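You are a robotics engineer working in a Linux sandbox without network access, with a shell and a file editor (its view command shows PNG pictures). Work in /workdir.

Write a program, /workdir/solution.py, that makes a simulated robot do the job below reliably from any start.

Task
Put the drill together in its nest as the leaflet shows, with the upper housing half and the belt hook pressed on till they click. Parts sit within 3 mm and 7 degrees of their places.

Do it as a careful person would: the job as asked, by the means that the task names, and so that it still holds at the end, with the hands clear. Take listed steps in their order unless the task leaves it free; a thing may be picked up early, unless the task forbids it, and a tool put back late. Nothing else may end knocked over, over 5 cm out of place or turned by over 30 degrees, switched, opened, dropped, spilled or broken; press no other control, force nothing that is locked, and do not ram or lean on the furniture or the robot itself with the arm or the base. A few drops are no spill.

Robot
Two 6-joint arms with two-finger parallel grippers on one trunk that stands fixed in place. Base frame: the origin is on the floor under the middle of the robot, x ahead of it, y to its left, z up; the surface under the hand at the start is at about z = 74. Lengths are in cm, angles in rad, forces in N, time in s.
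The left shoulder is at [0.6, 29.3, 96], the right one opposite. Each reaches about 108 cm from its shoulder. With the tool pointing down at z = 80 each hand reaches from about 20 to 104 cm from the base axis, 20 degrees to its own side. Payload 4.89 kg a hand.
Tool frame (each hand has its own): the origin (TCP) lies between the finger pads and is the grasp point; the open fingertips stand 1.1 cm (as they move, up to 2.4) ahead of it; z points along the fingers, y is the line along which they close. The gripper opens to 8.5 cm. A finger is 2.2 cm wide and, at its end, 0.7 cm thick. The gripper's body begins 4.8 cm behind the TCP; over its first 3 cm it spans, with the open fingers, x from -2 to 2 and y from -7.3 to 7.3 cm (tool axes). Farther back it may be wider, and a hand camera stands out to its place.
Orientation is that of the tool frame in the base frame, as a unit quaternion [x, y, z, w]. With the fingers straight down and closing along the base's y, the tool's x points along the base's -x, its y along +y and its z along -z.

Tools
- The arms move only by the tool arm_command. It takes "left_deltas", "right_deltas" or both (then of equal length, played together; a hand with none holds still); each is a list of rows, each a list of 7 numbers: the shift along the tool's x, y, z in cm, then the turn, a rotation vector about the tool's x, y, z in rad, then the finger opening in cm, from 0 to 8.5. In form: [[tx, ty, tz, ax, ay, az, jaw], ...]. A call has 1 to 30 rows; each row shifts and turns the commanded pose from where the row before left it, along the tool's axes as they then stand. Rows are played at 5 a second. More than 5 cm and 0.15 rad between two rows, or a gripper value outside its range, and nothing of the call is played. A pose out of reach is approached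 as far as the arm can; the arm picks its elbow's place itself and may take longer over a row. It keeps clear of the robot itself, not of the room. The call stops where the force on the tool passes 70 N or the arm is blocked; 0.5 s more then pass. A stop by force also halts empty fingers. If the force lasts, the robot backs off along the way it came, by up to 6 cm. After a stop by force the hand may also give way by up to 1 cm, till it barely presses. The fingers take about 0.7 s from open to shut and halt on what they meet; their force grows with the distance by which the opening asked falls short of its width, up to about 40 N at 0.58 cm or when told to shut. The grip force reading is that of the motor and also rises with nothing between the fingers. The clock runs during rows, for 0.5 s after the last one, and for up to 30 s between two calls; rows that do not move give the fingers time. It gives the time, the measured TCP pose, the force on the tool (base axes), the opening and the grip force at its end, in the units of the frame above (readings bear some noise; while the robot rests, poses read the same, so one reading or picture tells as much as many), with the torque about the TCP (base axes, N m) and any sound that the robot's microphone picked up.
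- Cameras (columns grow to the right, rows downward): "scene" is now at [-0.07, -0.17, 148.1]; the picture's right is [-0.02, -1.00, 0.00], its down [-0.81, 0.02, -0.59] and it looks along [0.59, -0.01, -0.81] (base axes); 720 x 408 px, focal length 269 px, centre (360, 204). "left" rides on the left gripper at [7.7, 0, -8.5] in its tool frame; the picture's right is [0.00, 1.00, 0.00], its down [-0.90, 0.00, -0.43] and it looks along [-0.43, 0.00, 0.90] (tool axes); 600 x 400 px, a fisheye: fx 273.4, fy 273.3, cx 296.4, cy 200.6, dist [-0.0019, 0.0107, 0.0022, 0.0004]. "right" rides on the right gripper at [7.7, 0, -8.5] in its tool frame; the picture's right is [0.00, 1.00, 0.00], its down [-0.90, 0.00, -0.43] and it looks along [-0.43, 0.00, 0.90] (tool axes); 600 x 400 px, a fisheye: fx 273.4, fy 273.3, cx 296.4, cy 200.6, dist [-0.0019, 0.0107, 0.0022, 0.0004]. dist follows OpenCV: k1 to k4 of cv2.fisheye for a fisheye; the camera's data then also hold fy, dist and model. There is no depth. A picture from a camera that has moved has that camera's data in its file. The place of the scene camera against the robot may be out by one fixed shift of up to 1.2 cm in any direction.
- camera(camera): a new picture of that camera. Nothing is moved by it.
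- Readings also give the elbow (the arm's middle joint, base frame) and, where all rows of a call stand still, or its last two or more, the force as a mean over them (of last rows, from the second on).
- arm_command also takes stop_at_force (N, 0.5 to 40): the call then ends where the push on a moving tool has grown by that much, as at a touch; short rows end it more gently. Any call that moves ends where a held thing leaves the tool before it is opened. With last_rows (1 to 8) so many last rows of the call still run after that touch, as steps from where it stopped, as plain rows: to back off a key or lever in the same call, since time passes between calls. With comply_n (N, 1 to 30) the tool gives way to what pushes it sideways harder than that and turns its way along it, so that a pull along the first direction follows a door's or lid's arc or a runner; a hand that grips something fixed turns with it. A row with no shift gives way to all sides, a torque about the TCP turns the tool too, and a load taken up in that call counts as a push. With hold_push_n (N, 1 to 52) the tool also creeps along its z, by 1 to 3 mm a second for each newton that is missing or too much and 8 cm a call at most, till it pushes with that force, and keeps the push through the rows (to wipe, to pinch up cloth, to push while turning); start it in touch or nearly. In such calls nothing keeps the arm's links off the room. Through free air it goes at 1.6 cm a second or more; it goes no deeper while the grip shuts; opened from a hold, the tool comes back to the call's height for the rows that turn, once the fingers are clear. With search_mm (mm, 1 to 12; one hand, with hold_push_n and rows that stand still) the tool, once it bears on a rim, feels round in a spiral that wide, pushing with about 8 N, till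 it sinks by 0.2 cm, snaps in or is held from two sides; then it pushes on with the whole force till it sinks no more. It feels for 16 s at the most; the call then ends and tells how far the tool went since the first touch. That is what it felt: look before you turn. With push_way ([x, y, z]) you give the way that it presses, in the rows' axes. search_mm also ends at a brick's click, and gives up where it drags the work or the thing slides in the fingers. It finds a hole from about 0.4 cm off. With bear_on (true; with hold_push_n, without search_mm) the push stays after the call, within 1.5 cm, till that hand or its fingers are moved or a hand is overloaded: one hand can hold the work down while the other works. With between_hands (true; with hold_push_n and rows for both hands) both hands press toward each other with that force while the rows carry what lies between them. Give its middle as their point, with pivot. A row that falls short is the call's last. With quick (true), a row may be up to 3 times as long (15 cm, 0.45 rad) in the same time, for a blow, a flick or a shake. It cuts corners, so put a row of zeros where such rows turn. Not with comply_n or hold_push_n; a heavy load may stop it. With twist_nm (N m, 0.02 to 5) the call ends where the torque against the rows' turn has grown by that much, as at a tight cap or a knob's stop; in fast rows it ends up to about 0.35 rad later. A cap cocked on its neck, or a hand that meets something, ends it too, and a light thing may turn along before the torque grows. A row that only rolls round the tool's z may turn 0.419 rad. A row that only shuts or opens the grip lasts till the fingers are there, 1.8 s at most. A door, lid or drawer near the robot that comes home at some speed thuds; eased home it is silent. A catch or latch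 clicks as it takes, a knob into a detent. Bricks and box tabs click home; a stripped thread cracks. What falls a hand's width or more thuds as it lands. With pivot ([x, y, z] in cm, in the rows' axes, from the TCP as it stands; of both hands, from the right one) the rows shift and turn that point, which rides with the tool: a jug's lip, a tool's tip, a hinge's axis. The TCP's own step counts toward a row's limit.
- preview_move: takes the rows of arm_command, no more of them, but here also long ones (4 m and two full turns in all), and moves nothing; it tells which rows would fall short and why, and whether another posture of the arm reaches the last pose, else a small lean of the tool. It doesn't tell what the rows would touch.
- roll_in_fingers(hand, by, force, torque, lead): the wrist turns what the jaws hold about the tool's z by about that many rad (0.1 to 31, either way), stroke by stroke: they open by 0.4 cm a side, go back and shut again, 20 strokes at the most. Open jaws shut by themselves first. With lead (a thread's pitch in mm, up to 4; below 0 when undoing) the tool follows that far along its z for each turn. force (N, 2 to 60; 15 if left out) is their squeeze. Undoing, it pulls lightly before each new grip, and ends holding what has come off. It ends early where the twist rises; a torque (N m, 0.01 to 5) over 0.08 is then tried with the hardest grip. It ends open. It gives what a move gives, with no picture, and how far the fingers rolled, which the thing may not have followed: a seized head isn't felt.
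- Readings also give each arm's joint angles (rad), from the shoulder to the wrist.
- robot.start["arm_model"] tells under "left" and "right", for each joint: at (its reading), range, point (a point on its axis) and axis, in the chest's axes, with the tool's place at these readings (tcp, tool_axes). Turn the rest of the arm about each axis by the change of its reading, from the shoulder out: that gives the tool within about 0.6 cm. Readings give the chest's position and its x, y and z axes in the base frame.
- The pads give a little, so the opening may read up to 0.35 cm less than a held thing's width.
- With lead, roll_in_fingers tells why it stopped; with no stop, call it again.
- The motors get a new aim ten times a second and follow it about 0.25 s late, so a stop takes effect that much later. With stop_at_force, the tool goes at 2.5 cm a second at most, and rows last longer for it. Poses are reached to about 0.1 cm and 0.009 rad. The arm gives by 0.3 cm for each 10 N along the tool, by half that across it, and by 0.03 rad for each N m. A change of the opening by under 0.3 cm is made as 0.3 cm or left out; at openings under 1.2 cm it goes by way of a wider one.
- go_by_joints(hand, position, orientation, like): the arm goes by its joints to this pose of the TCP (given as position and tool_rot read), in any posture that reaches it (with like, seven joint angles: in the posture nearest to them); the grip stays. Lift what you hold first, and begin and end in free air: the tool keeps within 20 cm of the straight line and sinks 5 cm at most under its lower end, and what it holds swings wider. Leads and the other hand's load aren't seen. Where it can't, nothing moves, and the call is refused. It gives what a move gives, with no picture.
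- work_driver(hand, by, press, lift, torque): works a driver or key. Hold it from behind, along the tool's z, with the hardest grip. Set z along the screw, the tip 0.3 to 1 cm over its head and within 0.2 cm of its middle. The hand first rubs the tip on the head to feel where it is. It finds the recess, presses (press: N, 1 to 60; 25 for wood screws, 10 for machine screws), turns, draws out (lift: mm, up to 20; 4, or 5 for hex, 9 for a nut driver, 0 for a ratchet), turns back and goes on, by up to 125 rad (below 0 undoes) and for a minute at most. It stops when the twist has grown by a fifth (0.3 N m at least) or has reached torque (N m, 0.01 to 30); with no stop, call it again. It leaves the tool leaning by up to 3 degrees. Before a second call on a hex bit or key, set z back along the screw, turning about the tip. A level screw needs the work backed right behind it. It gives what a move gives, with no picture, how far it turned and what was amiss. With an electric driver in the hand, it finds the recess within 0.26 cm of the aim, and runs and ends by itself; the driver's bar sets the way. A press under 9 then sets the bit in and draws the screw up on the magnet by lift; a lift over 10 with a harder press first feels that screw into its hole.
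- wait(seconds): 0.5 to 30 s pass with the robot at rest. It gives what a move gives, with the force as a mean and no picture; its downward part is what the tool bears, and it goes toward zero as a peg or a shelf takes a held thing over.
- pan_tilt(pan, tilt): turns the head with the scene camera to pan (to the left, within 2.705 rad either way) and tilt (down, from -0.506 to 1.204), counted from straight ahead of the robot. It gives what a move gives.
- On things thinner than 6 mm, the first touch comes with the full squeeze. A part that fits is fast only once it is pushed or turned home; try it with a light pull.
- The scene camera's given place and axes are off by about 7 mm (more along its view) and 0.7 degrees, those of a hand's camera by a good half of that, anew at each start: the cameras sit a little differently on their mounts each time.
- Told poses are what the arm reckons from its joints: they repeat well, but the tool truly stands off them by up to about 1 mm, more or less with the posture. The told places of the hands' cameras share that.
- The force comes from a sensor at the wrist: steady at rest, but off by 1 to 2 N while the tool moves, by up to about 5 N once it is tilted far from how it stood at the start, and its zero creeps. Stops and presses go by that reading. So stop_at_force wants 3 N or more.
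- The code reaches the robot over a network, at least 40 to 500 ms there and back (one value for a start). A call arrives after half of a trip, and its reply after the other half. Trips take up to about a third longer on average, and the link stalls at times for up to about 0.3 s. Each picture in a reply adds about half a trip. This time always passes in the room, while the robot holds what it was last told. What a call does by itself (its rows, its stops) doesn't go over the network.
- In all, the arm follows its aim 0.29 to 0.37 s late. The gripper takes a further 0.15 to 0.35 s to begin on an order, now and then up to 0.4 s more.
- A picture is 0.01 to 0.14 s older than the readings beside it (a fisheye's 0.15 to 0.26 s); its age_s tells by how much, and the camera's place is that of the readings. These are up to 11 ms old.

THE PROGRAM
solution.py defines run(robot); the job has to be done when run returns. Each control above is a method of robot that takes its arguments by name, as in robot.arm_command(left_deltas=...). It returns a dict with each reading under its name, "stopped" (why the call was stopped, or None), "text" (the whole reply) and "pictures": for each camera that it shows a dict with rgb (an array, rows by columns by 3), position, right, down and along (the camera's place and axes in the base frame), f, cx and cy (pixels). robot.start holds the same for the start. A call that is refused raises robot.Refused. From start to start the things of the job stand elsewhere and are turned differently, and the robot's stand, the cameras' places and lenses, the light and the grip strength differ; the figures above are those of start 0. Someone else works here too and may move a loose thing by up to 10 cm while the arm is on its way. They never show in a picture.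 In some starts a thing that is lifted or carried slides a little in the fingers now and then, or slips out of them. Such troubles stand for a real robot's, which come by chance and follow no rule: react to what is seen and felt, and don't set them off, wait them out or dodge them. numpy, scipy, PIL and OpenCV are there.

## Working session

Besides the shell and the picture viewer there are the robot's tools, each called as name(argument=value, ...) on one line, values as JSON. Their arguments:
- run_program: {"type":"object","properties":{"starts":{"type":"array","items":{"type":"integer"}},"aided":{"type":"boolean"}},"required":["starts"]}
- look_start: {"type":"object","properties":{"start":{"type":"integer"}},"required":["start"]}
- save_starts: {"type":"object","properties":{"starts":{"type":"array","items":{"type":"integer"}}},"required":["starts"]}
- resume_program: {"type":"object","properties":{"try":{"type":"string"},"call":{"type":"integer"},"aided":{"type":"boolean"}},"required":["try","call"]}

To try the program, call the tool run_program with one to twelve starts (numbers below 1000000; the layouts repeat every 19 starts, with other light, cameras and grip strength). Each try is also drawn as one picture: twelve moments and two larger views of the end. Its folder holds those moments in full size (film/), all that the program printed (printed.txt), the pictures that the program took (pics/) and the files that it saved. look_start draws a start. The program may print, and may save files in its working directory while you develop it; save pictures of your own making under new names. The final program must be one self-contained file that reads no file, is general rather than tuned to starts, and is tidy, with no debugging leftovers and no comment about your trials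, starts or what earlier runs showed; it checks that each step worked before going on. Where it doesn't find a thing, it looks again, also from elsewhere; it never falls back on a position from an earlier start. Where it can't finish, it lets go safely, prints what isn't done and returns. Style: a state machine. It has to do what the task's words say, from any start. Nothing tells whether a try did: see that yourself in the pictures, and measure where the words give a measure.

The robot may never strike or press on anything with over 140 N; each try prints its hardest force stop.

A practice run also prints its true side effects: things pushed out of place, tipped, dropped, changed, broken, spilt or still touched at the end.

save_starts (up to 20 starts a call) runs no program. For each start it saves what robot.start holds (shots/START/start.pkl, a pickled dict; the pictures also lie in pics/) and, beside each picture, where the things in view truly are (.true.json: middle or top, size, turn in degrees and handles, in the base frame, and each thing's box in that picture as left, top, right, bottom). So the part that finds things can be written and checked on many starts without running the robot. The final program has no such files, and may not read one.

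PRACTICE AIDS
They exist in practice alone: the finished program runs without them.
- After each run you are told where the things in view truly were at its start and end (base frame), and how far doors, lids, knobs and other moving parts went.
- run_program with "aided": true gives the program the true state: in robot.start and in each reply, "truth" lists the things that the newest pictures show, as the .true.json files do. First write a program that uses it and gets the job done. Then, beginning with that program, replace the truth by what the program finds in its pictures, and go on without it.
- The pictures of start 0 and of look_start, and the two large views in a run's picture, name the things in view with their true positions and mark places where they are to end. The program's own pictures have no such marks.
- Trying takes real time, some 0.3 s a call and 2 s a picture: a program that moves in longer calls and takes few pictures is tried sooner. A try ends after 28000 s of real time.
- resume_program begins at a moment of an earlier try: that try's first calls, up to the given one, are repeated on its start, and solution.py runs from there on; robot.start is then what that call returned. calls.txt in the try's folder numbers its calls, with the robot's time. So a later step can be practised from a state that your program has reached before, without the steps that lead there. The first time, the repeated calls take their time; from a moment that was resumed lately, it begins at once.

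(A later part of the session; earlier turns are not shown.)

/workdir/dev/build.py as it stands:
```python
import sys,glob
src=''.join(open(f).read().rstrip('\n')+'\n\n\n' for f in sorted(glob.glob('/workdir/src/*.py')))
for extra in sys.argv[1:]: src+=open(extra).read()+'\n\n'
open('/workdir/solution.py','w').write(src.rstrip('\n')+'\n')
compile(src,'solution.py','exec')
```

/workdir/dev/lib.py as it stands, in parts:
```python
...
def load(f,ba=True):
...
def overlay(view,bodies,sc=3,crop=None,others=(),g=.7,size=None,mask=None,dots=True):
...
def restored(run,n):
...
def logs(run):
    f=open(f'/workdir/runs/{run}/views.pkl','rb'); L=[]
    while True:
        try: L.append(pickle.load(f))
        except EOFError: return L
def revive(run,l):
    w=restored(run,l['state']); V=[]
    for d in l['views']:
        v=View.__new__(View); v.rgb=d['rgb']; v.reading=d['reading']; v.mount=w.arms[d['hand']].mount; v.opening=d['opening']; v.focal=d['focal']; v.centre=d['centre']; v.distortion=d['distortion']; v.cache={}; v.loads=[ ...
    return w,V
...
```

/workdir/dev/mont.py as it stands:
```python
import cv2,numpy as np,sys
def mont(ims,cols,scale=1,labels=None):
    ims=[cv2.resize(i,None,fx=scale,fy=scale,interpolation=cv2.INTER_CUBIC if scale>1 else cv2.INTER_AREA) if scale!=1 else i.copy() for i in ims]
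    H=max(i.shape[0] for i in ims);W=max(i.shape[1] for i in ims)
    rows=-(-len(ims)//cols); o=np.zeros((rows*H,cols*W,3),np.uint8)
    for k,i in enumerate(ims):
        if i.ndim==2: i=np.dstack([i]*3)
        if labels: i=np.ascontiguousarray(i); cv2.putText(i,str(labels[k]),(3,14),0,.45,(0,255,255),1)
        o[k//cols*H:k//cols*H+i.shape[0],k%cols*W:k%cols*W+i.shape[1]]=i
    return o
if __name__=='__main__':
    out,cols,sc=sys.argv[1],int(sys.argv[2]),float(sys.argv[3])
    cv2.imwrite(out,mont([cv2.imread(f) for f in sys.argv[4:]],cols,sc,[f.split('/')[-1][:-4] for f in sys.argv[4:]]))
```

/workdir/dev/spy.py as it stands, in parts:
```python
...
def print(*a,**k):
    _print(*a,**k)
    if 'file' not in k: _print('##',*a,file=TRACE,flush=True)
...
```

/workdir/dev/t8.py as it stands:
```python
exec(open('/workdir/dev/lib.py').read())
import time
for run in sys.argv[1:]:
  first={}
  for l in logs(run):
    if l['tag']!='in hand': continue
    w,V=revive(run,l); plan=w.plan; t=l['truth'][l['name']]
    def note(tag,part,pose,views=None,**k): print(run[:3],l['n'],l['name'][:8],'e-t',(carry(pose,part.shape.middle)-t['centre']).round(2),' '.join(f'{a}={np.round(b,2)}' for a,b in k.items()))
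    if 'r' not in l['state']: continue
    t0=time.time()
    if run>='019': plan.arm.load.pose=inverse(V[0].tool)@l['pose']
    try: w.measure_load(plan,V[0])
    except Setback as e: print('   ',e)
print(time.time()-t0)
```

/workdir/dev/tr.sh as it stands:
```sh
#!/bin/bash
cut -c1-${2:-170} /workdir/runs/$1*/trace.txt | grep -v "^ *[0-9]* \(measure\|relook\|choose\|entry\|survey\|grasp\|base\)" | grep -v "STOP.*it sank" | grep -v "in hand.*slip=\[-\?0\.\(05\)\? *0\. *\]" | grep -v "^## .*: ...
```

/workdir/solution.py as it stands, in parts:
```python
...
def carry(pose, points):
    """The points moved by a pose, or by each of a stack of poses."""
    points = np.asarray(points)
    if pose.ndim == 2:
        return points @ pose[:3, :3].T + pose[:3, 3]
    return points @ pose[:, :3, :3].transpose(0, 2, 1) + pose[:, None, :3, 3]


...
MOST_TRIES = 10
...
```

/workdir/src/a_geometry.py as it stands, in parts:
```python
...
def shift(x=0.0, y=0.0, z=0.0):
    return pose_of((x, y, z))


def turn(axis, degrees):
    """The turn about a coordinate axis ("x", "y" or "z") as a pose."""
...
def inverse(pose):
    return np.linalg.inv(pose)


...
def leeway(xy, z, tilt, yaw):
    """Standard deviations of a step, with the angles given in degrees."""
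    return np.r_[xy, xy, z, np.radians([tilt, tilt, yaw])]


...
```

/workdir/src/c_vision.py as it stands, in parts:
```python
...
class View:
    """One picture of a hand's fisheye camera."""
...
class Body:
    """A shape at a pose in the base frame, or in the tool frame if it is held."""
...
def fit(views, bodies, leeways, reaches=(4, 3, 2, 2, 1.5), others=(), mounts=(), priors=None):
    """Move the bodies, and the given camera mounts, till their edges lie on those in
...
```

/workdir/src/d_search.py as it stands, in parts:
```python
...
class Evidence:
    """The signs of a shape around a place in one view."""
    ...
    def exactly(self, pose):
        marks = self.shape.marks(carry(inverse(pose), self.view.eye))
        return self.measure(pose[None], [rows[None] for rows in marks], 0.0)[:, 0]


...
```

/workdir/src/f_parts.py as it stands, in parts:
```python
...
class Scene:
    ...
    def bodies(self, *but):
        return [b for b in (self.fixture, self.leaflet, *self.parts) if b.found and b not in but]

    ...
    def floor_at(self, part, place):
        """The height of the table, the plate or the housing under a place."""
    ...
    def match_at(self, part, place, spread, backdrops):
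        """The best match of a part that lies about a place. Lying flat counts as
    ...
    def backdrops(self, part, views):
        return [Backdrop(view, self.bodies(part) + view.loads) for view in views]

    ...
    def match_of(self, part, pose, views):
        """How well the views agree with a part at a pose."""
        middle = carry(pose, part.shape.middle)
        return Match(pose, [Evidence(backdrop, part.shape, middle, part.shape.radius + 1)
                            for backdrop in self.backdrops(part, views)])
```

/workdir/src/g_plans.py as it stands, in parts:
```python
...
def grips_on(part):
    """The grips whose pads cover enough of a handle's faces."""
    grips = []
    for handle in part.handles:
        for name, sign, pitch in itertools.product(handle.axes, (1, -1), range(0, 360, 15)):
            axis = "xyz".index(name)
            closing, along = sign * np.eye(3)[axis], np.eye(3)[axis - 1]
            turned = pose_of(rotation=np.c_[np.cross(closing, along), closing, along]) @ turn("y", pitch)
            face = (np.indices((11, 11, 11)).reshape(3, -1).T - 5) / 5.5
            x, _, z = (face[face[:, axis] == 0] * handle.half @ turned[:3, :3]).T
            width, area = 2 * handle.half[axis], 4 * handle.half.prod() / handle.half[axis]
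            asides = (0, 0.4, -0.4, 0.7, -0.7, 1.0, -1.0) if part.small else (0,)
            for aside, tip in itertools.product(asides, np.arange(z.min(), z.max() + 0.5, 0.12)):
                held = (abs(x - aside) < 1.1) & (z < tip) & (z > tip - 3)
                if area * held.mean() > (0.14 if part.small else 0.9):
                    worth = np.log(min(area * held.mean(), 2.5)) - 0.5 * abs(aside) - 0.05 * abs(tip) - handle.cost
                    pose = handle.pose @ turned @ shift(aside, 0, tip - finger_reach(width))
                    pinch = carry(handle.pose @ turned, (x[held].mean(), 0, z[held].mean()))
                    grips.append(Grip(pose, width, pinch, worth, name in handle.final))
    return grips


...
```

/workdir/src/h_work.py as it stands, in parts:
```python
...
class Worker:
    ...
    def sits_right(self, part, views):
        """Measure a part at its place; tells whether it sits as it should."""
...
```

```bash
cd /workdir; export OMP_NUM_THREADS=1 OPENBLAS_NUM_THREADS=1; sed -i 's/(0.14 if part.small else 0.9)/(0.07 if part.small else 0.9)/' src/g_plans.py; (python dev/tplan.py 17,9,12,1,2 > v/p1.txt &  python dev/tplan.py 7,13,15,0,11 > v/p2.txt; wait); cat v/p1.txt v/p2.txt
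```

```text
17: half l>w4.3+1.6,3/0,0.5 unit r>w4.5+1.6,3/0,0.1 trig r>w2.6+1.6,1/0,0.5 cont l>w2.0+1.6,5/0,0.5 bloc r>w1.3+1.6,0/0,0.6 modu r>w1.4+1.6,0/0,-0.1 sele r~w2.4+1.6,51/45,-2.6 l>w2.4+1.6,0/0,-1.9 bar r>w1.0+1.6,2/0,-0.3 half l>w4.3+1.6,0/0,0.5 hook l>w1.7+1.6,0/0,0.5  12
9: [module l~w1.1+1.6,2/0,0.8] half l>w4.3+1.6,1/0,0.5 unit r>w4.5+1.6,3/0,0.1 trig r>w2.6+1.6,2/0,0.5 cont l>w2.0+1.6,3/0,0.5 bloc r>w1.3+1.6,1/0,0.9 modu r>w1.4+1.6,0/0,-0.1 sele l>w2.4+1.6,18/30,-1.7 bar r>w1.0+1.6,2/0,-0.3 half l>w4.3+1.6,0/0,0.6 hook l>w1.7+1.6,0/0,0.5  7
12: [controller r~w3.4+1.6,9/15,0.9] half l>w4.3+1.6,3/0,0.5 unit r>w4.5+1.6,3/0,0.1 trig r>w2.6+1.6,1/0,0.5 cont l>w2.0+1.6,0/0,0.5 bloc r>w1.3+1.6,1/0,0.9 modu r~w1.1+1.6,43/45,-0.1 r>w1.4+1.6,0/0,-0.1 sele r>w2.4+1.6,19/30,-1.7 bar r>w1.0+1.6,3/0,-0.3 half l>w4.3+1.6,0/0,0.6 hook l>w1.7+1.6,1/0,0.2  10
1: [trigger r~w2.6+0.8,1/0,0.9] [module l~w1.1+1.6,1/0,0.8] half l>w4.3+1.6,0/0,0.5 unit l>w4.5+1.6,3/0,0.1 trig l>w2.6+1.6,0/0,0.5 cont l>w2.0+1.6,1/0,0.5 bloc r~w3.5+0.8,32/60,-0.2 r>w1.3+1.6,0/0,0.9 modu r>w1.4+1.6,0/0,-0.1 sele r~w2.4+1.6,58/30,-1.7 l>w2.4+1.6,15/15,-2.0 bar r>w1.0+1.6,16/15,-0.2 half l>w4.3+1.6,0/0,0.6 hook r>w1.7+1.6,1/0,0.5  14
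2: [unit r~w4.2+1.6,3/3,-2.1] half l>w4.3+1.6,0/0,0.5 unit l>w4.5+1.6,3/0,0.1 trig l>w2.6+1.6,1/0,0.5 cont r>w2.0+1.6,8/0,0.5 bloc l~w3.5+0.8,28/60,0.6 r>w1.3+1.6,0/0,0.9 modu r~w1.4+1.6,29/60,-0.6 r>w1.4+1.6,0/0,-0.1 sele r>w2.4+1.6,14/15,-2.0 bar r>w1.0+1.6,1/0,-0.3 half l>w4.3+1.6,0/0,0.5 hook l>w1.7+1.6,1/0,0.5  10
7: [trigger l~w4.5+1.6,1/0,0.1] [controller l~w3.4+1.6,1/0,0.9] [module r~w1.1+1.6,1/0,0.8] half l>w4.3+1.6,8/0,0.5 unit r>w4.5+1.6,0/0,0.1 trig r>w2.6+1.6,0/0,0.5 cont l>w2.0+1.6,0/0,0.5 bloc r~w3.5+1.6,28/60,0.4 r>w1.3+1.6,0/0,0.9 modu l>w1.4+1.6,0/0,-0.1 sele l>w2.4+1.6,1/0,-1.9 bar r>w1.0+1.6,2/0,-0.3 half l>w4.3+1.6,0/0,0.5 hook l>w1.7+1.6,0/0,0.5  19
13: [unit r~w4.5+1.6,3/3,0.3] [module l~w1.1+1.6,16/15,0.6] half l>w4.3+1.6,0/0,0.5 unit r>w4.5+1.6,3/0,0.1 trig l~w1.9+1.6,3/0,0.9 l~w4.5+1.6,30/60,-0.4 l>w2.6+1.6,0/0,0.5 cont r>w2.0+1.6,11/0,0.5 bloc r>w1.3+0.8,2/0,0.7 modu r>w1.4+1.6,0/0,-0.1 sele r>w2.4+1.6,1/0,-1.9 bar r>w1.0+1.6,2/0,-0.3 half l>w4.3+1.6,1/0,0.6 hook l>w1.7+1.6,0/0,0.5  20
15: [unit r~w4.2+1.6,0/3,-2.1] [module l~w1.1+1.6,1/0,-0.1] half r>w4.3+1.6,5/0,0.5 unit l>w4.5+1.6,3/0,0.1 trig r>w2.6+1.6,1/0,0.5 cont l~w3.4+1.6,50/45,0.5 l>w2.0+1.6,0/0,0.5 bloc r~w3.5+1.6,47/45,0.1 r>w1.3+1.6,0/0,0.9 modu r>w1.4+1.6,0/0,-0.1 sele r~w0.9+1.6,2/0,-0.5 l>w2.4+1.6,0/0,-1.9 bar r>w1.0+1.6,1/0,-0.3 half l>w4.3+1.6,0/0,0.5 hook l>w1.7+1.6,1/0,0.5  24
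0: [module r~w1.4+0.8,0/0,0.1] half l>w4.3+1.6,0/0,0.5 unit l>w4.5+0.8,5/0,0.1 trig r>w2.6+1.6,1/0,0.5 cont r>w2.0+1.6,6/0,0.5 bloc r>w1.3+1.6,1/0,0.9 modu r>w1.4+1.6,0/0,-0.1 sele r>w2.4+1.6,1/0,-1.9 bar r>w1.0+1.6,2/0,-0.3 half l>w4.3+1.6,0/0,0.6 hook l>w1.7+1.6,1/0,0.5  7
11: [controller r~w3.4+1.6,1/0,0.9] [selector r~w0.9+1.6,2/0,-0.5] half l>w4.3+1.6,5/0,0.5 unit r>w4.5+1.6,3/0,0.1 trig r>w2.6+1.6,1/0,0.5 cont l>w2.0+1.6,0/0,0.5 bloc l>w1.3+1.6,1/0,0.9 modu r>w1.4+1.6,1/0,-0.1 sele l>w2.4+1.6,0/0,-1.9 bar r>w1.0+1.6,1/0,-0.3 half l>w4.3+1.6,0/0,0.5 hook l>w1.7+1.6,0/0,0.5  10
```

```bash
cd /workdir; export OMP_NUM_THREADS=1 OPENBLAS_NUM_THREADS=1; cat > dev/xp.py <<'EOF'
MOST_SETBACKS=5; MOST_TRIES=6
EOF
cat > dev/t12.py <<'EOF'
from lib import *
def note(tag,part,pose,views=None,**k): print(tag,part.name[:10],' '.join(f'{a}={np.round(b,2)}' for a,b in k.items()), carry(pose,part.shape.middle)-T[part.name]['centre'],end=' ')
import lib; lib.note=note
for run in sys.argv[1:]:
  for l in logs(run):
    if l['tag']=='seat':
        w,V=revive(run,l); p=[q for q in w.scene.parts if q.name==l['name']][0]; T=l['truth']
        print(w.sits_right(p,V))
        if 'bar' in p.name:
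            for q in w.scene.inner: print('   ',w.sits_right(q,V))
EOF
python dev/t12.py 022_start30; python dev/t8.py 2>&1 | tail -30 | cut -c1-200; python dev/build.py dev/spy.py dev/xp.py; python -m pyflakes solution.py 2>/dev/null | head
```

```text
seat drive unit off=[-0.04 -0.03  0.02] angle=0.18 q=0.52 q2=0.52 [-0.021  0.075 -0.034] True
seat speed trig off=[-0.05 -0.07  0.01] angle=0.56 q=0.68 q2=0.68 [-0.002 -0.142  0.027] True
seat motor cont off=[ 0.03 -0.01  0.08] angle=0.86 q=0.66 q2=0.66 [-0.06  -0.171  0.054] True
seat terminal b off=[0.02 0.03 0.04] angle=0.3 q=0.65 q2=0.65 [-0.046 -0.155  0.04 ] True
seat lamp modul off=[-0.05  0.02 -0.  ] angle=0.64 q=0.63 q2=0.63 [-0.045 -0.047 -0.005] True
seat gear selec off=[-0.01  0.01  0.01] angle=0.41 q=0.63 q2=0.63 [-0.039 -0.163  0.014] True
seat reversing  off=[ 0.02 -0.08 -0.03] angle=0.64 q=0.53 q2=0.53 [-0.004 -0.097 -0.035] True
seat drive unit off=[-0.04 -0.06 -0.01] angle=0.64 q=0.49 q2=0.49 [ 0.057  0.104 -0.056]     True
seat speed trig off=[-0.04 -0.05  0.05] angle=1.62 q=0.72 q2=0.72 [ 0.034 -0.142  0.064]     True
seat motor cont off=[0.04 0.05 0.03] angle=0.44 q=0.65 q2=0.65 [ 0.029 -0.174  0.001]     True
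seat terminal b off=[ 0.12 -0.42  0.03] angle=16.88 q=0.49 q2=0.61 [-0.437 -0.22   0.03 ]     False
seat lamp modul off=[ 0.24 -0.22  0.11] angle=90.78 q=0.26 q2=0.38 [-0.224 -0.427  0.109]     False
seat gear selec off=[ 0.04 -0.01 -0.03] angle=0.34 q=0.52 q2=0.52 [-0.004 -0.148 -0.034]     True
seat reversing  off=[ 0.02 -0.08 -0.03] angle=0.64 q=0.54 q2=0.54 [-0.005 -0.097 -0.034]     True
seat upper hous off=[ 0.03 -0.1   0.06] angle=0.79 q=0.66 q2=0.66 [-0.12  -0.093  0.033] True
seat belt hook off=[-0.04 -0.12  0.1 ] angle=0.77 q=0.64 q2=0.64 [-0.057 -0.14   0.049] True
Traceback (most recent call last):
  File "/workdir/dev/t8.py", line 14, in <module>
    print(time.time()-t0)
                      ^^
NameError: name 't0' is not defined
```

run_program(starts=[21,36], aided=true)

```text
start 21: the program ran to its end; ended at 1037 s after 442 calls; force stops 0; side effects: none; picture: runs/023_start21/film.png
truly, at the start (base frame, cm): lower housing half middle [59.4, 28.0, 76.3], turned -90.0 degrees; drive unit middle [53.2, 1.1, 77.3], turned 6.0 degrees; speed trigger middle [41.2, -9.7, 74.9], turned 0.0 degrees; motor controller middle [47.3, -30.5, 75.2], turned -109.0 degrees; terminal block middle [61.3, -16.7, 74.6], turned -71.0 degrees; lamp module middle [64.9, -34.7, 74.5], turned -94.0 degrees; gear selector middle [81.2, -23.4, 74.9], turned 10.0 degrees; reversing bar middle [51.5, -33.5, 77.4], turned -90.0 degrees; upper housing half middle [65.1, 54.3, 76.3], turned 141.0 degrees; belt hook middle [47.9, 47.6, 74.7], turned 113.0 degrees; leaflet middle [82.4, 5.4, 87.3], turned -87.0 degrees
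truly, at the end (base frame, cm): lower housing half middle [59.8, 8.8, 77.1], turned -90.0 degrees; drive unit middle [66.8, 3.4, 78.8], turned -90.0 degrees; speed trigger middle [61.6, 8.3, 78.8], turned -90.0 degrees; motor controller middle [57.2, 10.4, 78.9], turned -90.0 degrees; terminal block middle [51.1, 9.4, 78.8], turned 90.0 degrees; lamp module middle [51.5, 5.9, 78.8], turned -90.0 degrees; reversing bar middle [51.5, -33.5, 77.4], turned -90.0 degrees; upper housing half middle [65.1, 54.3, 76.3], turned 141.0 degrees; belt hook middle [47.9, 47.6, 74.7], turned 113.0 degrees
lower housing half: in place
drive unit: in place
speed trigger: in place
motor controller: in place
terminal block: in place
lamp module: in place
gear selector: not in place yet
Not done: gear selector, reversing bar, upper housing half, belt hook.

start 36: the program ran to its end; ended at 923 s after 354 calls; force stops 0; side effects: none; picture: runs/023_start36/film.png
truly, at the start (base frame, cm): lower housing half middle [45.4, 19.9, 75.9], turned 132.0 degrees; drive unit middle [46.9, -21.2, 76.5], turned -105.0 degrees; speed trigger middle [66.6, -42.4, 74.9], turned 58.0 degrees; motor controller middle [79.4, 13.5, 74.9], turned -139.0 degrees; terminal block middle [58.9, -36.7, 76.0], turned -176.0 degrees; lamp module middle [77.1, -37.3, 74.9], turned -162.0 degrees; gear selector middle [51.7, 1.0, 74.5], turned 82.0 degrees; reversing bar middle [56.5, -33.5, 77.4], turned -90.0 degrees; upper housing half middle [73.2, 43.9, 76.3], turned 60.0 degrees; belt hook middle [49.6, 42.3, 74.7], turned -170.0 degrees; leaflet middle [97.2, 4.6, 87.3], turned -87.0 degrees
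truly, at the end (base frame, cm): lower housing half middle [64.9, 8.7, 77.1], turned -90.0 degrees; drive unit middle [71.8, 3.5, 78.7], turned -90.0 degrees; speed trigger middle [66.6, 8.4, 78.8], turned -90.0 degrees; motor controller middle [62.2, 10.4, 78.9], turned -90.0 degrees; terminal block middle [56.2, 9.3, 78.8], turned 90.0 degrees; lamp module middle [56.5, 5.9, 78.8], turned -90.0 degrees; gear selector middle [46.1, -0.9, 74.5], turned -91.0 degrees; reversing bar middle [56.5, -33.5, 77.4], turned -90.0 degrees; upper housing half middle [73.2, 43.9, 76.3], turned 60.0 degrees; belt hook middle [49.6, 42.3, 74.7], turned -170.0 degrees
lower housing half: in place
drive unit: in place
speed trigger: in place
motor controller: in place
PUT_IN: the terminal block does not go in
terminal block: in place
lamp module: in place
SET_ASIDE: the right arm did not arrive: stopped in row 26 (right hand): the held thing left the tool; the commanded pose is now the measured one
Not done: gear selector, reversing bar, upper housing half, belt hook.
```

```bash
cd /workdir; dev/tr.sh 023_start21 200; echo; grep -n "gear" runs/023_start21/trace.txt | cut -c1-170
```

```text
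 33 in hand drive slip=[ -0.4 -20. ] moved=[-0.21  0.02  1.29] turned=-17.59 quality=0.58 | e-t[-0.35 -0.03  1.22] t20
 35 in hand drive slip=[-0. -2.] moved=[-0.04  0.01  0.13] turned=-1.66 quality=0.57 | e-t[ 0.07 -0.17  0.01] t4
 39 touch drive left=0.06 stopped=True force=[ 0.7  0.2 -6.4]
 62 touch lower left=0.01 stopped=False force=[-1.3  1.   4.2]
 70 seat lower off=[-0.01 -0.04  0.06] angle=0.27 q=0.75 q2=0.75 | e-t[-0.06  0.    0.01] t0
 85 in hand drive slip=[0.1 0. ] moved=[-0.03 -0.    0.04] turned=-0.17 quality=0.51 | e-t[ 0.05 -0.18  0.04] t3
 87 in hand drive slip=[0.1 0. ] moved=[-0.02 -0.    0.03] turned=-0.24 quality=0.49 | e-t[0.11 0.21 0.06] t2
 90 touch drive left=-0.29 stopped=False force=[-1.   0.4 -6.2]
 98 seat drive off=[-0.01  0.03  0.07] angle=0.52 q=0.57 q2=0.57 | e-t[0.04 0.19 0.02] t2
115 in hand speed slip=[-0.1  0. ] moved=[-0.    0.   -0.09] turned=0.00 quality=0.65 | e-t[0.05 0.01 0.01] t0
118 touch speed left=0.11 stopped=True force=[-0.4 -0.2  1.2]
126 seat speed off=[0.03 0.02 0.05] angle=1.57 q=0.70 q2=0.70 | e-t[0.01 0.03 0.06] t0
145 touch motor left=0.08 stopped=True force=[ 1.3 -0.3  1.5]
153 seat motor off=[-0.02  0.05  0.01] angle=0.21 q=0.63 q2=0.63 | e-t[ 0.04 -0.02 -0.02] t0
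169 in hand termina slip=[0.3 0. ] moved=[-0.2   0.    0.22] turned=0.00 quality=0.55 | e-t[0.12 0.05 0.13] t180
172 touch termina left=-0.19 stopped=False force=[0.2 0.9 1.7]
198 touch termina left=-0.11 stopped=True force=[0.6 0.6 1.2]
206 seat termina off=[-0.04  0.   -0.05] angle=1.26 q=0.75 q2=0.75 | e-t[ 0.07  0.04 -0.05] t180
225 touch lamp left=0.11 stopped=True force=[ 2.1  1.1 -0.1]
249 touch lamp left=0.48 stopped=True force=[ 1.4 -0.1  1.3]
   NEW 250 {'the right tool went since the first touch': [0.21, -0.01, -0.51]}
250 search lamp off=[ 0.17 -0.02 -0.04] | right joints allow a turn about the tool's z of: [4.014, -2.094] the right tool went since the first touch: [0.21, -0.01, -0.51] stopped in row 2 (right hand)
258 seat lamp off=[-0.03  0.05 -0.05] angle=0.74 q=0.57 q2=0.57 | e-t[ 0.04 -0.04 -0.05] t0
278 touch gear left=-0.07 stopped=True force=[0.7 0.9 0.9]
286 seat gear off=[-0.04 -0.07 -0.02] angle=0.43 q=0.29 q2=0.29 | e-t[ 0.08 -0.03 -0.02] t0
## gear selector: not in place yet
## Not done: gear selector, reversing bar, upper housing half, belt hook.
PROF survey=[8, 45, 18, 8] inspect=[107, 172, 52, 24] take=[19, 187, 106, 13] set_aside=[1, 61, 29, 3] put_in=[2, 135, 62, 7] check=[1, 64, 28, 14] search=[34, 336, 146, 66] finish=[0, 3, 1, 0]

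5: 18 survey gear quality=0.85 merits=[3.67] | e-t[ 0.   -0.06 -0.05] t0
99:258 choose gear
100:262 measure gear quality=0.95 share=1.00 | e-t[ 0.03 -0.04 -0.04] t0
101:264 relook gear distance=0.04 angle=0.12 quality=1.04 share=1.00 | e-t[ 0.04 -0.   -0.04] t0
102:272 grasp gear miss=[-0.02 -0.    0.02] width=2.39 want=2.35 force=27.90
103:276 in hand gear slip=[-0.  0.] moved=[-0.    0.    0.02] turned=-0.00 quality=0.76 | e-t[ 0.13  0.03 -0.1 ] t0
105:277 entry gear miss=[ 0.02 -0.02  0.04]
106:278 touch gear left=-0.07 stopped=True force=[0.7 0.9 0.9]
107:286 seat gear off=[-0.04 -0.07 -0.02] angle=0.43 q=0.29 q2=0.29 | e-t[ 0.08 -0.03 -0.02] t0
108:## gear selector: not in place yet
109:286 choose gear
110:296 measure gear quality=0.41 share=0.99 | e-t[0.14 0.1  0.25] t0
111:301 measure gear quality=0.41 share=0.21 | e-t[ 0.59  2.25 -3.23] t0
112:305 measure gear quality=-0.01 share=0.01 | e-t[-18.43  -1.41  -1.7 ] t0
113:327 measure gear quality=0.31 share=0.84 | e-t[-20.38   2.38  -3.73] t0
114:332 measure gear quality=0.44 share=0.24 | e-t[-0.02 55.97 -3.27] t0
115:332 choose gear
116:337 measure gear quality=0.28 share=0.21 | e-t[ 0.05 55.94 -3.61] t0
117:337 choose gear
118:345 measure gear quality=0.21 share=0.23 | e-t[-4.11  4.06 -0.63] t0
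119:349 measure gear quality=0.15 share=0.16 | e-t[-16.81   4.7   -3.96] t0
120:354 measure gear quality=-0.28 share=0.21 | e-t[ -1.66 -10.42  -2.91] t0
121:377 measure gear quality=0.30 share=0.99 | e-t[-20.41   1.14  -3.64] t0
122:381 measure gear quality=0.18 share=0.20 | e-t[-4.02  3.62 -0.07] t0
123:385 measure gear quality=0.32 share=0.26 | e-t[-18.36   2.17  -0.07] t0
124:407 measure gear quality=0.47 share=1.00 | e-t[-20.46   2.07  -3.61] t0
125:407 choose gear
126:411 measure gear quality=0.32 share=0.74 | e-t[-20.36   2.7   -3.7 ] t0
127:411 choose gear
128:419 measure gear quality=0.25 share=0.90 | e-t[-20.35   1.76  -3.76] t0
129:441 measure gear quality=0.47 share=1.00 | e-t[-20.5    1.73  -3.53] t0
130:441 choose gear
131:## Not done: gear selector, reversing bar, upper housing half, belt hook.
```

```bash
cd /workdir; dev/tr.sh 023_start36 260; echo; grep -n "gear\|termina" runs/023_start36/trace.txt | cut -c1-170
```

```text
 41 touch lower left=-0.04 stopped=True force=[ 0.  -0.3  1. ]
 49 seat lower off=[-0.04 -0.01  0.03] angle=0.26 q=0.80 q2=0.80 | e-t[-0.02  0.09 -0.02] t0
 70 touch drive left=-0.26 stopped=False force=[-0.3  0.  -4.2]
 78 seat drive off=[-0.11 -0.06  0.08] angle=0.45 q=0.56 q2=0.56 | e-t[0.11 0.2  0.03] t7
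 97 touch speed left=0.12 stopped=True force=[ 0.3 -0.2  1.1]
105 seat speed off=[-0.08 -0.07  0.12] angle=1.46 q=0.66 q2=0.66 | e-t[0.09 0.03 0.13] t0
128 touch motor left=0.01 stopped=True force=[0.4 0.6 0.2]
136 seat motor off=[-0.   -0.03  0.06] angle=0.74 q=0.71 q2=0.71 | e-t[0.12 0.06 0.03] t0
153 touch termina left=0.61 stopped=True force=[0.  1.5 0.6]
   NEW 154 {'the right tool went since the first touch': [-0.05, -0.94, -0.01]}
154 search termina off=[-0.1  -0.81  0.62] | right joints allow a turn about the tool's z of: [4.189, -1.92] the right tool went since the first touch: [-0.05, -0.94, -0.01]
163 touch termina left=0.64 stopped=True force=[0.4 1.5 0.6]
   NEW 164 {'the right tool went since the first touch': [-0.34, -0.97, 0.0]}
164 search termina off=[-0.31 -0.91  0.65] | right joints allow a turn about the tool's z of: [4.189, -1.92] the right tool went since the first touch: [-0.34, -0.97, 0.0]
## PUT_IN: the terminal block does not go in
170 touch termina left=0.69 stopped=True force=[0.7 1.8 0.4]
192 touch termina left=0.31 stopped=True force=[0.5 1.1 0.9]
   NEW 193 {'the right tool went since the first touch': [-0.03, -0.07, -0.13]}
193 search termina off=[-0.11 -0.04  0.18] | right joints allow a turn about the tool's z of: [4.014, -1.92] the right tool went since the first touch: [-0.03, -0.07, -0.13]
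201 seat termina off=[-0.03 -0.11  0.04] angle=1.44 q=0.73 q2=0.73 | e-t[-0.01  0.14  0.03] t180
219 in hand lamp slip=[-0.1  0. ] moved=[-0.   0.  -0.1] turned=-0.00 quality=0.51 | e-t[ 0.04  0.02 -0.07] t1
222 touch lamp left=0.14 stopped=True force=[-0.5  0.6  1. ]
230 seat lamp off=[-0.05 -0.08  0.06] angle=1.01 q=0.54 q2=0.54 | e-t[0.05 0.06 0.05] t0
   STOP 245 stopped in row 26 (right hand): the held thing left the tool; the commanded pose is now the measured one
## SET_ASIDE: the right arm did not arrive: stopped in row 26 (right hand): the held thing left the tool; the commanded pose is now the measured one
277 touch gear left=0.22 stopped=True force=[-1.   1.1 -0.1]
298 in hand gear slip=[0.45 0.  ] moved=[-0.32 -0.    0.32] turned=0.00 quality=0.71 | e-t[-0.01  0.01 -0.03] t177
303 touch gear left=-0.37 stopped=False force=[0.4 1.5 3.1]
326 touch gear left=0.23 stopped=True force=[-1.6  0.6 -0.1]
347 in hand gear slip=[0.1 0. ] moved=[-0.06  0.    0.08] turned=0.00 quality=0.65 | e-t[-0.05  0.02 -0.1 ] t177
349 touch gear left=-0.12 stopped=True force=[0.3 1.2 3.9]
## Not done: gear selector, reversing bar, upper housing half, belt hook.
PROF survey=[8, 51, 18, 8] inspect=[66, 168, 55, 24] take=[19, 238, 121, 14] put_in=[3, 249, 76, 8] check=[1, 61, 24, 12] recover=[0, 22, 12, 0] set_aside=[1, 78, 38, 4] search=[2, 20, 9, 4] finish=[0, 3, 1, 0]

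4: 18 survey termina quality=0.66 merits=[6.33] | e-t[ 0.06 -0.05 -0.08] t0
5: 18 survey gear quality=0.99 merits=[5.5] | e-t[ 0.04  0.06 -0.05] t90
53:136 choose termina
54:141 measure termina quality=0.68 share=1.00 | e-t[0.09 0.05 0.3 ] t0
56:143 relook termina distance=0.07 angle=0.39 quality=1.00 share=1.00 | e-t[0.04 0.01 0.3 ] t0
57:147 grasp termina miss=[ 0.01 -0.04  0.03] width=1.33 want=1.26 force=27.60
58:151 in hand termina slip=[-0.05  0.  ] moved=[-0.04  0.   -0.06] turned=0.00 quality=0.42 | e-t[-0.01 -0.22  0.18] t91
60:152 entry termina miss=[ 0.04 -0.01 -0.04]
61:153 touch termina left=0.61 stopped=True force=[0.  1.5 0.6]
63:154 search termina off=[-0.1  -0.81  0.62] | right joints allow a turn about the tool's z of: [4.189, -1.92] the right tool went since the first touch: [-0.05, -0.94, 
64:157 in hand termina slip=[-0.  0.] moved=[-0.01  0.   -0.01] turned=0.00 quality=0.39 | e-t[ 0.02 -0.25  0.21] t92
66:162 entry termina miss=[ 0.   -0.   -0.01]
67:163 touch termina left=0.64 stopped=True force=[0.4 1.5 0.6]
69:164 search termina off=[-0.31 -0.91  0.65] | right joints allow a turn about the tool's z of: [4.189, -1.92] the right tool went since the first touch: [-0.34, -0.97, 
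70:## PUT_IN: the terminal block does not go in
71:169 entry termina miss=[-0.03  0.04 -0.02]
72:170 touch termina left=0.69 stopped=True force=[0.7 1.8 0.4]
73:174 choose termina
74:178 measure termina quality=0.96 share=1.00 | e-t[ 0.04  0.03 -0.03] t90
75:180 relook termina distance=0.12 angle=0.77 quality=1.13 share=1.00 | e-t[-0.03 -0.07 -0.03] t90
76:185 grasp termina miss=[-0.07  0.03  0.01] width=1.33 want=1.26 force=23.50
77:189 in hand termina slip=[-0.05  0.  ] moved=[-0.01  0.   -0.02] turned=0.00 quality=0.56 | e-t[0.04 0.16 0.05] t179
79:191 entry termina miss=[-0.01  0.01 -0.03]
80:192 touch termina left=0.31 stopped=True force=[0.5 1.1 0.9]
82:193 search termina off=[-0.11 -0.04  0.18] | right joints allow a turn about the tool's z of: [4.014, -1.92] the right tool went since the first touch: [-0.03, -0.07, 
83:201 seat termina off=[-0.03 -0.11  0.04] angle=1.44 q=0.73 q2=0.73 | e-t[-0.01  0.14  0.03] t180
84:## terminal block: in place
95:230 choose gear
96:234 measure gear quality=0.90 share=1.00 | e-t[ 0.    0.11 -0.05] t90
97:236 relook gear distance=0.18 angle=0.58 quality=0.95 share=1.00 | e-t[ 0.14  0.01 -0.05] t90
98:242 grasp gear miss=[ 0.04  0.03 -0.03] width=2.42 want=2.35 force=24.70
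101:248 choose gear
102:257 measure gear quality=1.08 share=1.00 | e-t[ 0.04 -0.01  0.03] t50
103:257 choose gear
104:261 measure gear quality=1.05 share=1.00 | e-t[0.04 0.01 0.03] t50
105:263 relook gear distance=0.02 angle=0.47 quality=1.15 share=1.00 | e-t[0.03 0.02 0.03] t50
106:270 grasp gear miss=[-0.02 -0.02  0.05] width=2.42 want=2.35 force=23.60
107:274 in hand gear slip=[-0.05  0.  ] moved=[-0.03 -0.   -0.04] turned=0.00 quality=0.68 | e-t[0.05 0.   0.1 ] t4
108:276 entry gear miss=[-0.04 -0.02 -0.02]
109:277 touch gear left=0.22 stopped=True force=[-1.   1.1 -0.1]
110:281 choose gear
111:286 measure gear quality=1.00 share=1.00 | e-t[0.15 0.05 0.03] t130
112:289 relook gear distance=0.05 angle=0.25 quality=1.01 share=1.00 | e-t[0.16 0.1  0.03] t130
113:294 grasp gear miss=[-0.03 -0.01 -0.01] width=2.42 want=2.35 force=24.90
114:298 in hand gear slip=[0.45 0.  ] moved=[-0.32 -0.    0.32] turned=0.00 quality=0.71 | e-t[-0.01  0.01 -0.03] t177
115:302 entry gear miss=[-0.01  0.05 -0.05]
116:303 touch gear left=-0.37 stopped=False force=[0.4 1.5 3.1]
117:307 choose gear
118:312 measure gear quality=1.02 share=1.00 | e-t[0.05 0.08 0.03] t50
119:315 relook gear distance=0.04 angle=0.14 quality=1.07 share=1.00 | e-t[0.01 0.1  0.03] t50
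120:319 grasp gear miss=[ 0.02  0.04 -0.04] width=2.46 want=2.35 force=25.30
121:323 in hand gear slip=[-0.05  0.  ] moved=[-0.03  0.   -0.04] turned=0.00 quality=0.63 | e-t[0.1  0.06 0.01] t5
122:325 entry gear miss=[ 0.02  0.04 -0.01]
123:326 touch gear left=0.23 stopped=True force=[-1.6  0.6 -0.1]
124:330 choose gear
125:335 measure gear quality=1.04 share=1.00 | e-t[0.18 0.02 0.03] t130
126:338 relook gear distance=0.04 angle=0.07 quality=1.01 share=1.00 | e-t[0.21 0.04 0.03] t130
127:343 grasp gear miss=[-0.01 -0.01  0.05] width=2.42 want=2.35 force=25.50
128:347 in hand gear slip=[0.1 0. ] moved=[-0.06  0.    0.08] turned=0.00 quality=0.65 | e-t[-0.05  0.02 -0.1 ] t177
129:348 entry gear miss=[-0.02  0.03 -0.  ]
130:349 touch gear left=-0.12 stopped=True force=[0.3 1.2 3.9]
131:353 choose gear
132:## Not done: gear selector, reversing bar, upper housing half, belt hook.
```

```bash
cd /workdir; export OMP_NUM_THREADS=1; ls runs/023_start36/pics | sed -n 1,200p | tr '\n' ' ' | cut -c1-600; python - <<'EOF'
import sys; sys.path.insert(0,'dev')
from lib import *
ims=[]
for run in ('023_start21','022_start30'):
  for l in logs(run):
    if l['tag']=='seat' and 'gear' in l['name']:
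        w,V=revive(run,l); p=w.scene.parts[6]; b=Body(p.shape,l['pose'])
        for v in V:
            ims+=[overlay(v,[],crop=(b.middle,2.5),size=400,g=1),overlay(v,[b],crop=(b.middle,2.5),size=400,others=w.scene.bodies(p),g=1)]
            e=Evidence(w.scene.backdrops(p,[v])[0],p.shape,b.middle,2.5); r=e.exactly(b.pose); print(r, r[0]/r[1], r[2]/r[3])
cv2.imwrite('v/a.png',np.vstack([np.hstack(ims[i:i+4]) for i in range(0,len(ims),4)]))
EOF
```

```text
000_left.json 000_left.png 000_right.json 000_right.png 000_scene.json 000_scene.png 004_left.json 004_left.png 007_left.json 007_left.png 009_left.json 009_left.png 012_left.json 012_left.png 016_right.json 016_right.png 019_right.json 019_right.png 022_right.json 022_right.png 024_right.json 024_right.png 028_left.json 028_left.png 031_left.json 031_left.png 033_left.json 033_left.png 044_left.json 044_left.png 047_left.json 047_left.png 062_left.json 062_left.png 065_left.json 065_left.png 069_right.json 069_right.png 071_right.json 071_right.png 074_right.json 074_right.png 084_right.json 
[-0.252  2.044  0.831  8.438  2.849] -0.12329087 0.0984314
[0.714 1.75  3.67  8.85  1.788] 0.40784627 0.41466278
[0.856 2.272 3.967 8.606 2.738] 0.37683573 0.46102214
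[1.264 1.766 3.823 9.05  1.785] 0.7153869 0.42241147
```

View /workdir/v/a.png

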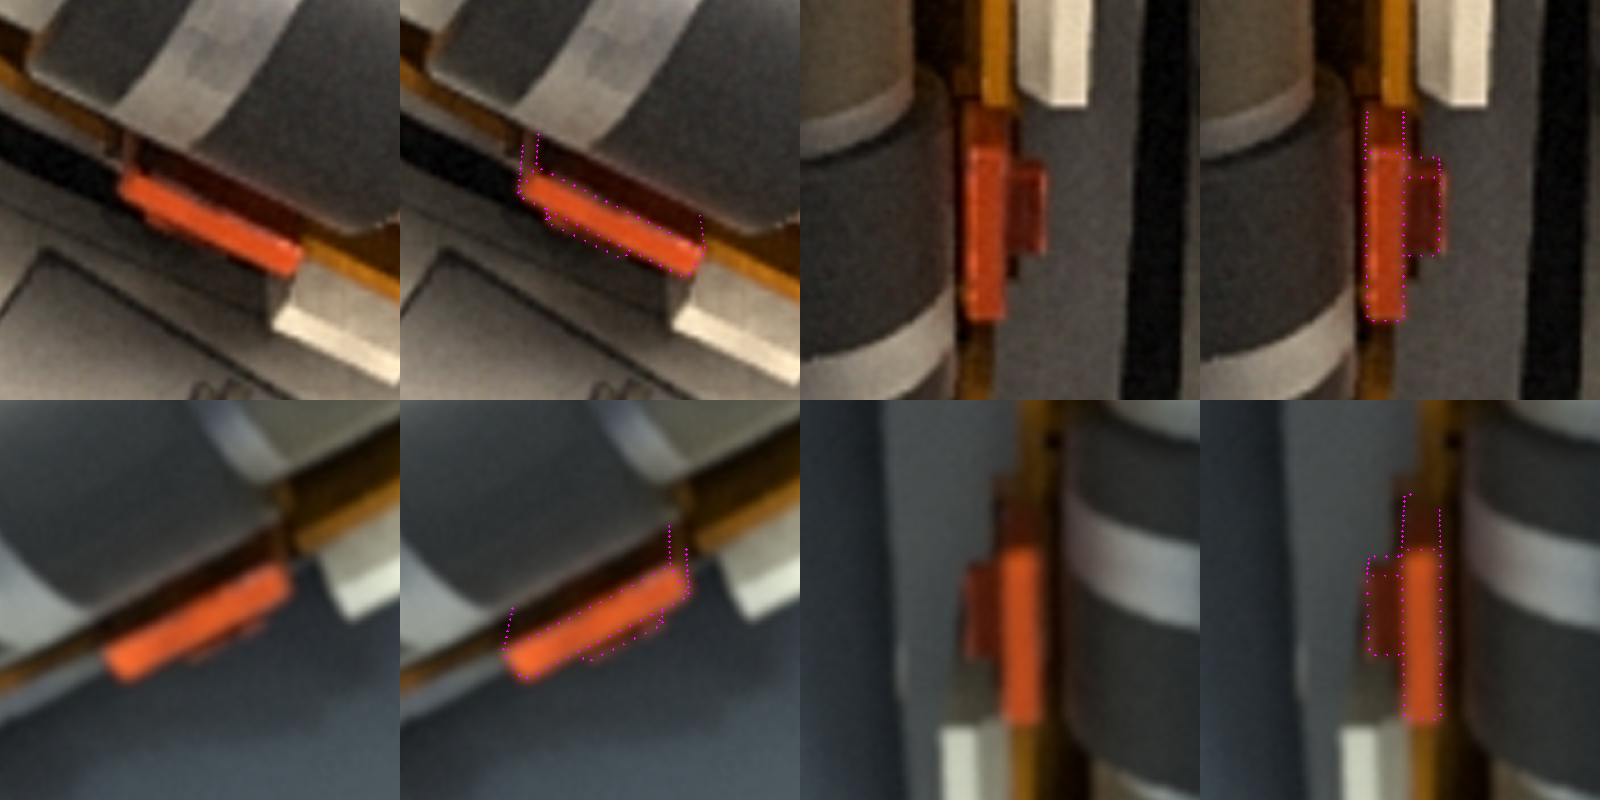

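```bash
cd /workdir; export OMP_NUM_THREADS=1; cat >> dev/lib.py <<'EOF'
def shots(run,w,lo,hi,opening=8.5):
    """views of the camera calls lo<n<=hi"""
    C=[int(l.split()[0]) for l in open(f'/workdir/runs/{run}/calls.txt') if 'camera' in l]
    F=[f for f in sorted(glob.glob(f'/workdir/runs/{run}/pics/*.json'),key=lambda f:int(f.split('/')[-1].split('_')[0])) if not f.split('/')[-1].startswith('000')]
    C=C[len(C)-len(F):]; V=[]
    for n,f in zip(C,F):
        if lo<n<=hi:
            d=json.load(open(f)); d['rgb']=cv2.imread(f[:-5]+'.png')[...,::-1].copy(); V.append(View(d,w.arms[int('right' in f)].mount,opening))
    return V
def sheet(ims,n=4):
    ims=list(ims)+[ims[0]*0]*(-len(ims)%n)
    cv2.imwrite('/workdir/v/a.png',np.vstack([np.hstack(ims[i:i+n]) for i in range(0,len(ims),n)]))
EOF
python - <<'EOF'
import sys; sys.path.insert(0,'dev')
from lib import *
run='023_start36'; w=restored(run,136); V=shots(run,w,136,141); S=w.scene; p=S.parts[4]
print(len(V),p.pose, carry(inverse(S.fixture.pose),p.middle), S.floor_at(p,p.middle))
m=S.match_at(p,p.middle,.8,S.backdrops(p,V)); print(m.pose,m.quality,m.merit)
ims=[]
for v in V: ims+=[overlay(v,[],crop=(p.middle,4),size=400),overlay(v,[Body(p.shape,m.pose)],crop=(p.middle,4),size=400)]
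b=Body(p.shape,shift(58.9,-36.7,76)@turn('z',-176)); fit(V,[b],[leeway(.3,.1,1,5)]); m=S.match_of(p,b.pose,V); print(m.pose,m.quality,m.merit)
for v in V: ims+=[overlay(v,[],crop=(p.middle,4),size=400),overlay(v,[b],crop=(p.middle,4),size=400)]
sheet(ims)
EOF
```

```text
2 [[ -0.997   0.072  -0.015  58.965]
 [ -0.073  -0.997   0.006 -36.748]
 [ -0.015   0.007   1.     75.92 ]
 [  0.      0.      0.      1.   ]] [44.755 -5.511  1.722] 74.52
[[ -0.008  -0.094   0.996  58.993]
 [  0.02    0.995   0.094 -36.652]
 [ -1.      0.02   -0.007  76.301]
 [  0.      0.      0.      1.   ]] 0.6764765384540712 6.617067920320983
[[ -0.997   0.072   0.002  59.015]
 [ -0.072  -0.997   0.01  -36.684]
 [  0.002   0.01    1.     76.152]
 [  0.      0.      0.      1.   ]] 0.8225275923471003 6.958113039270702
```

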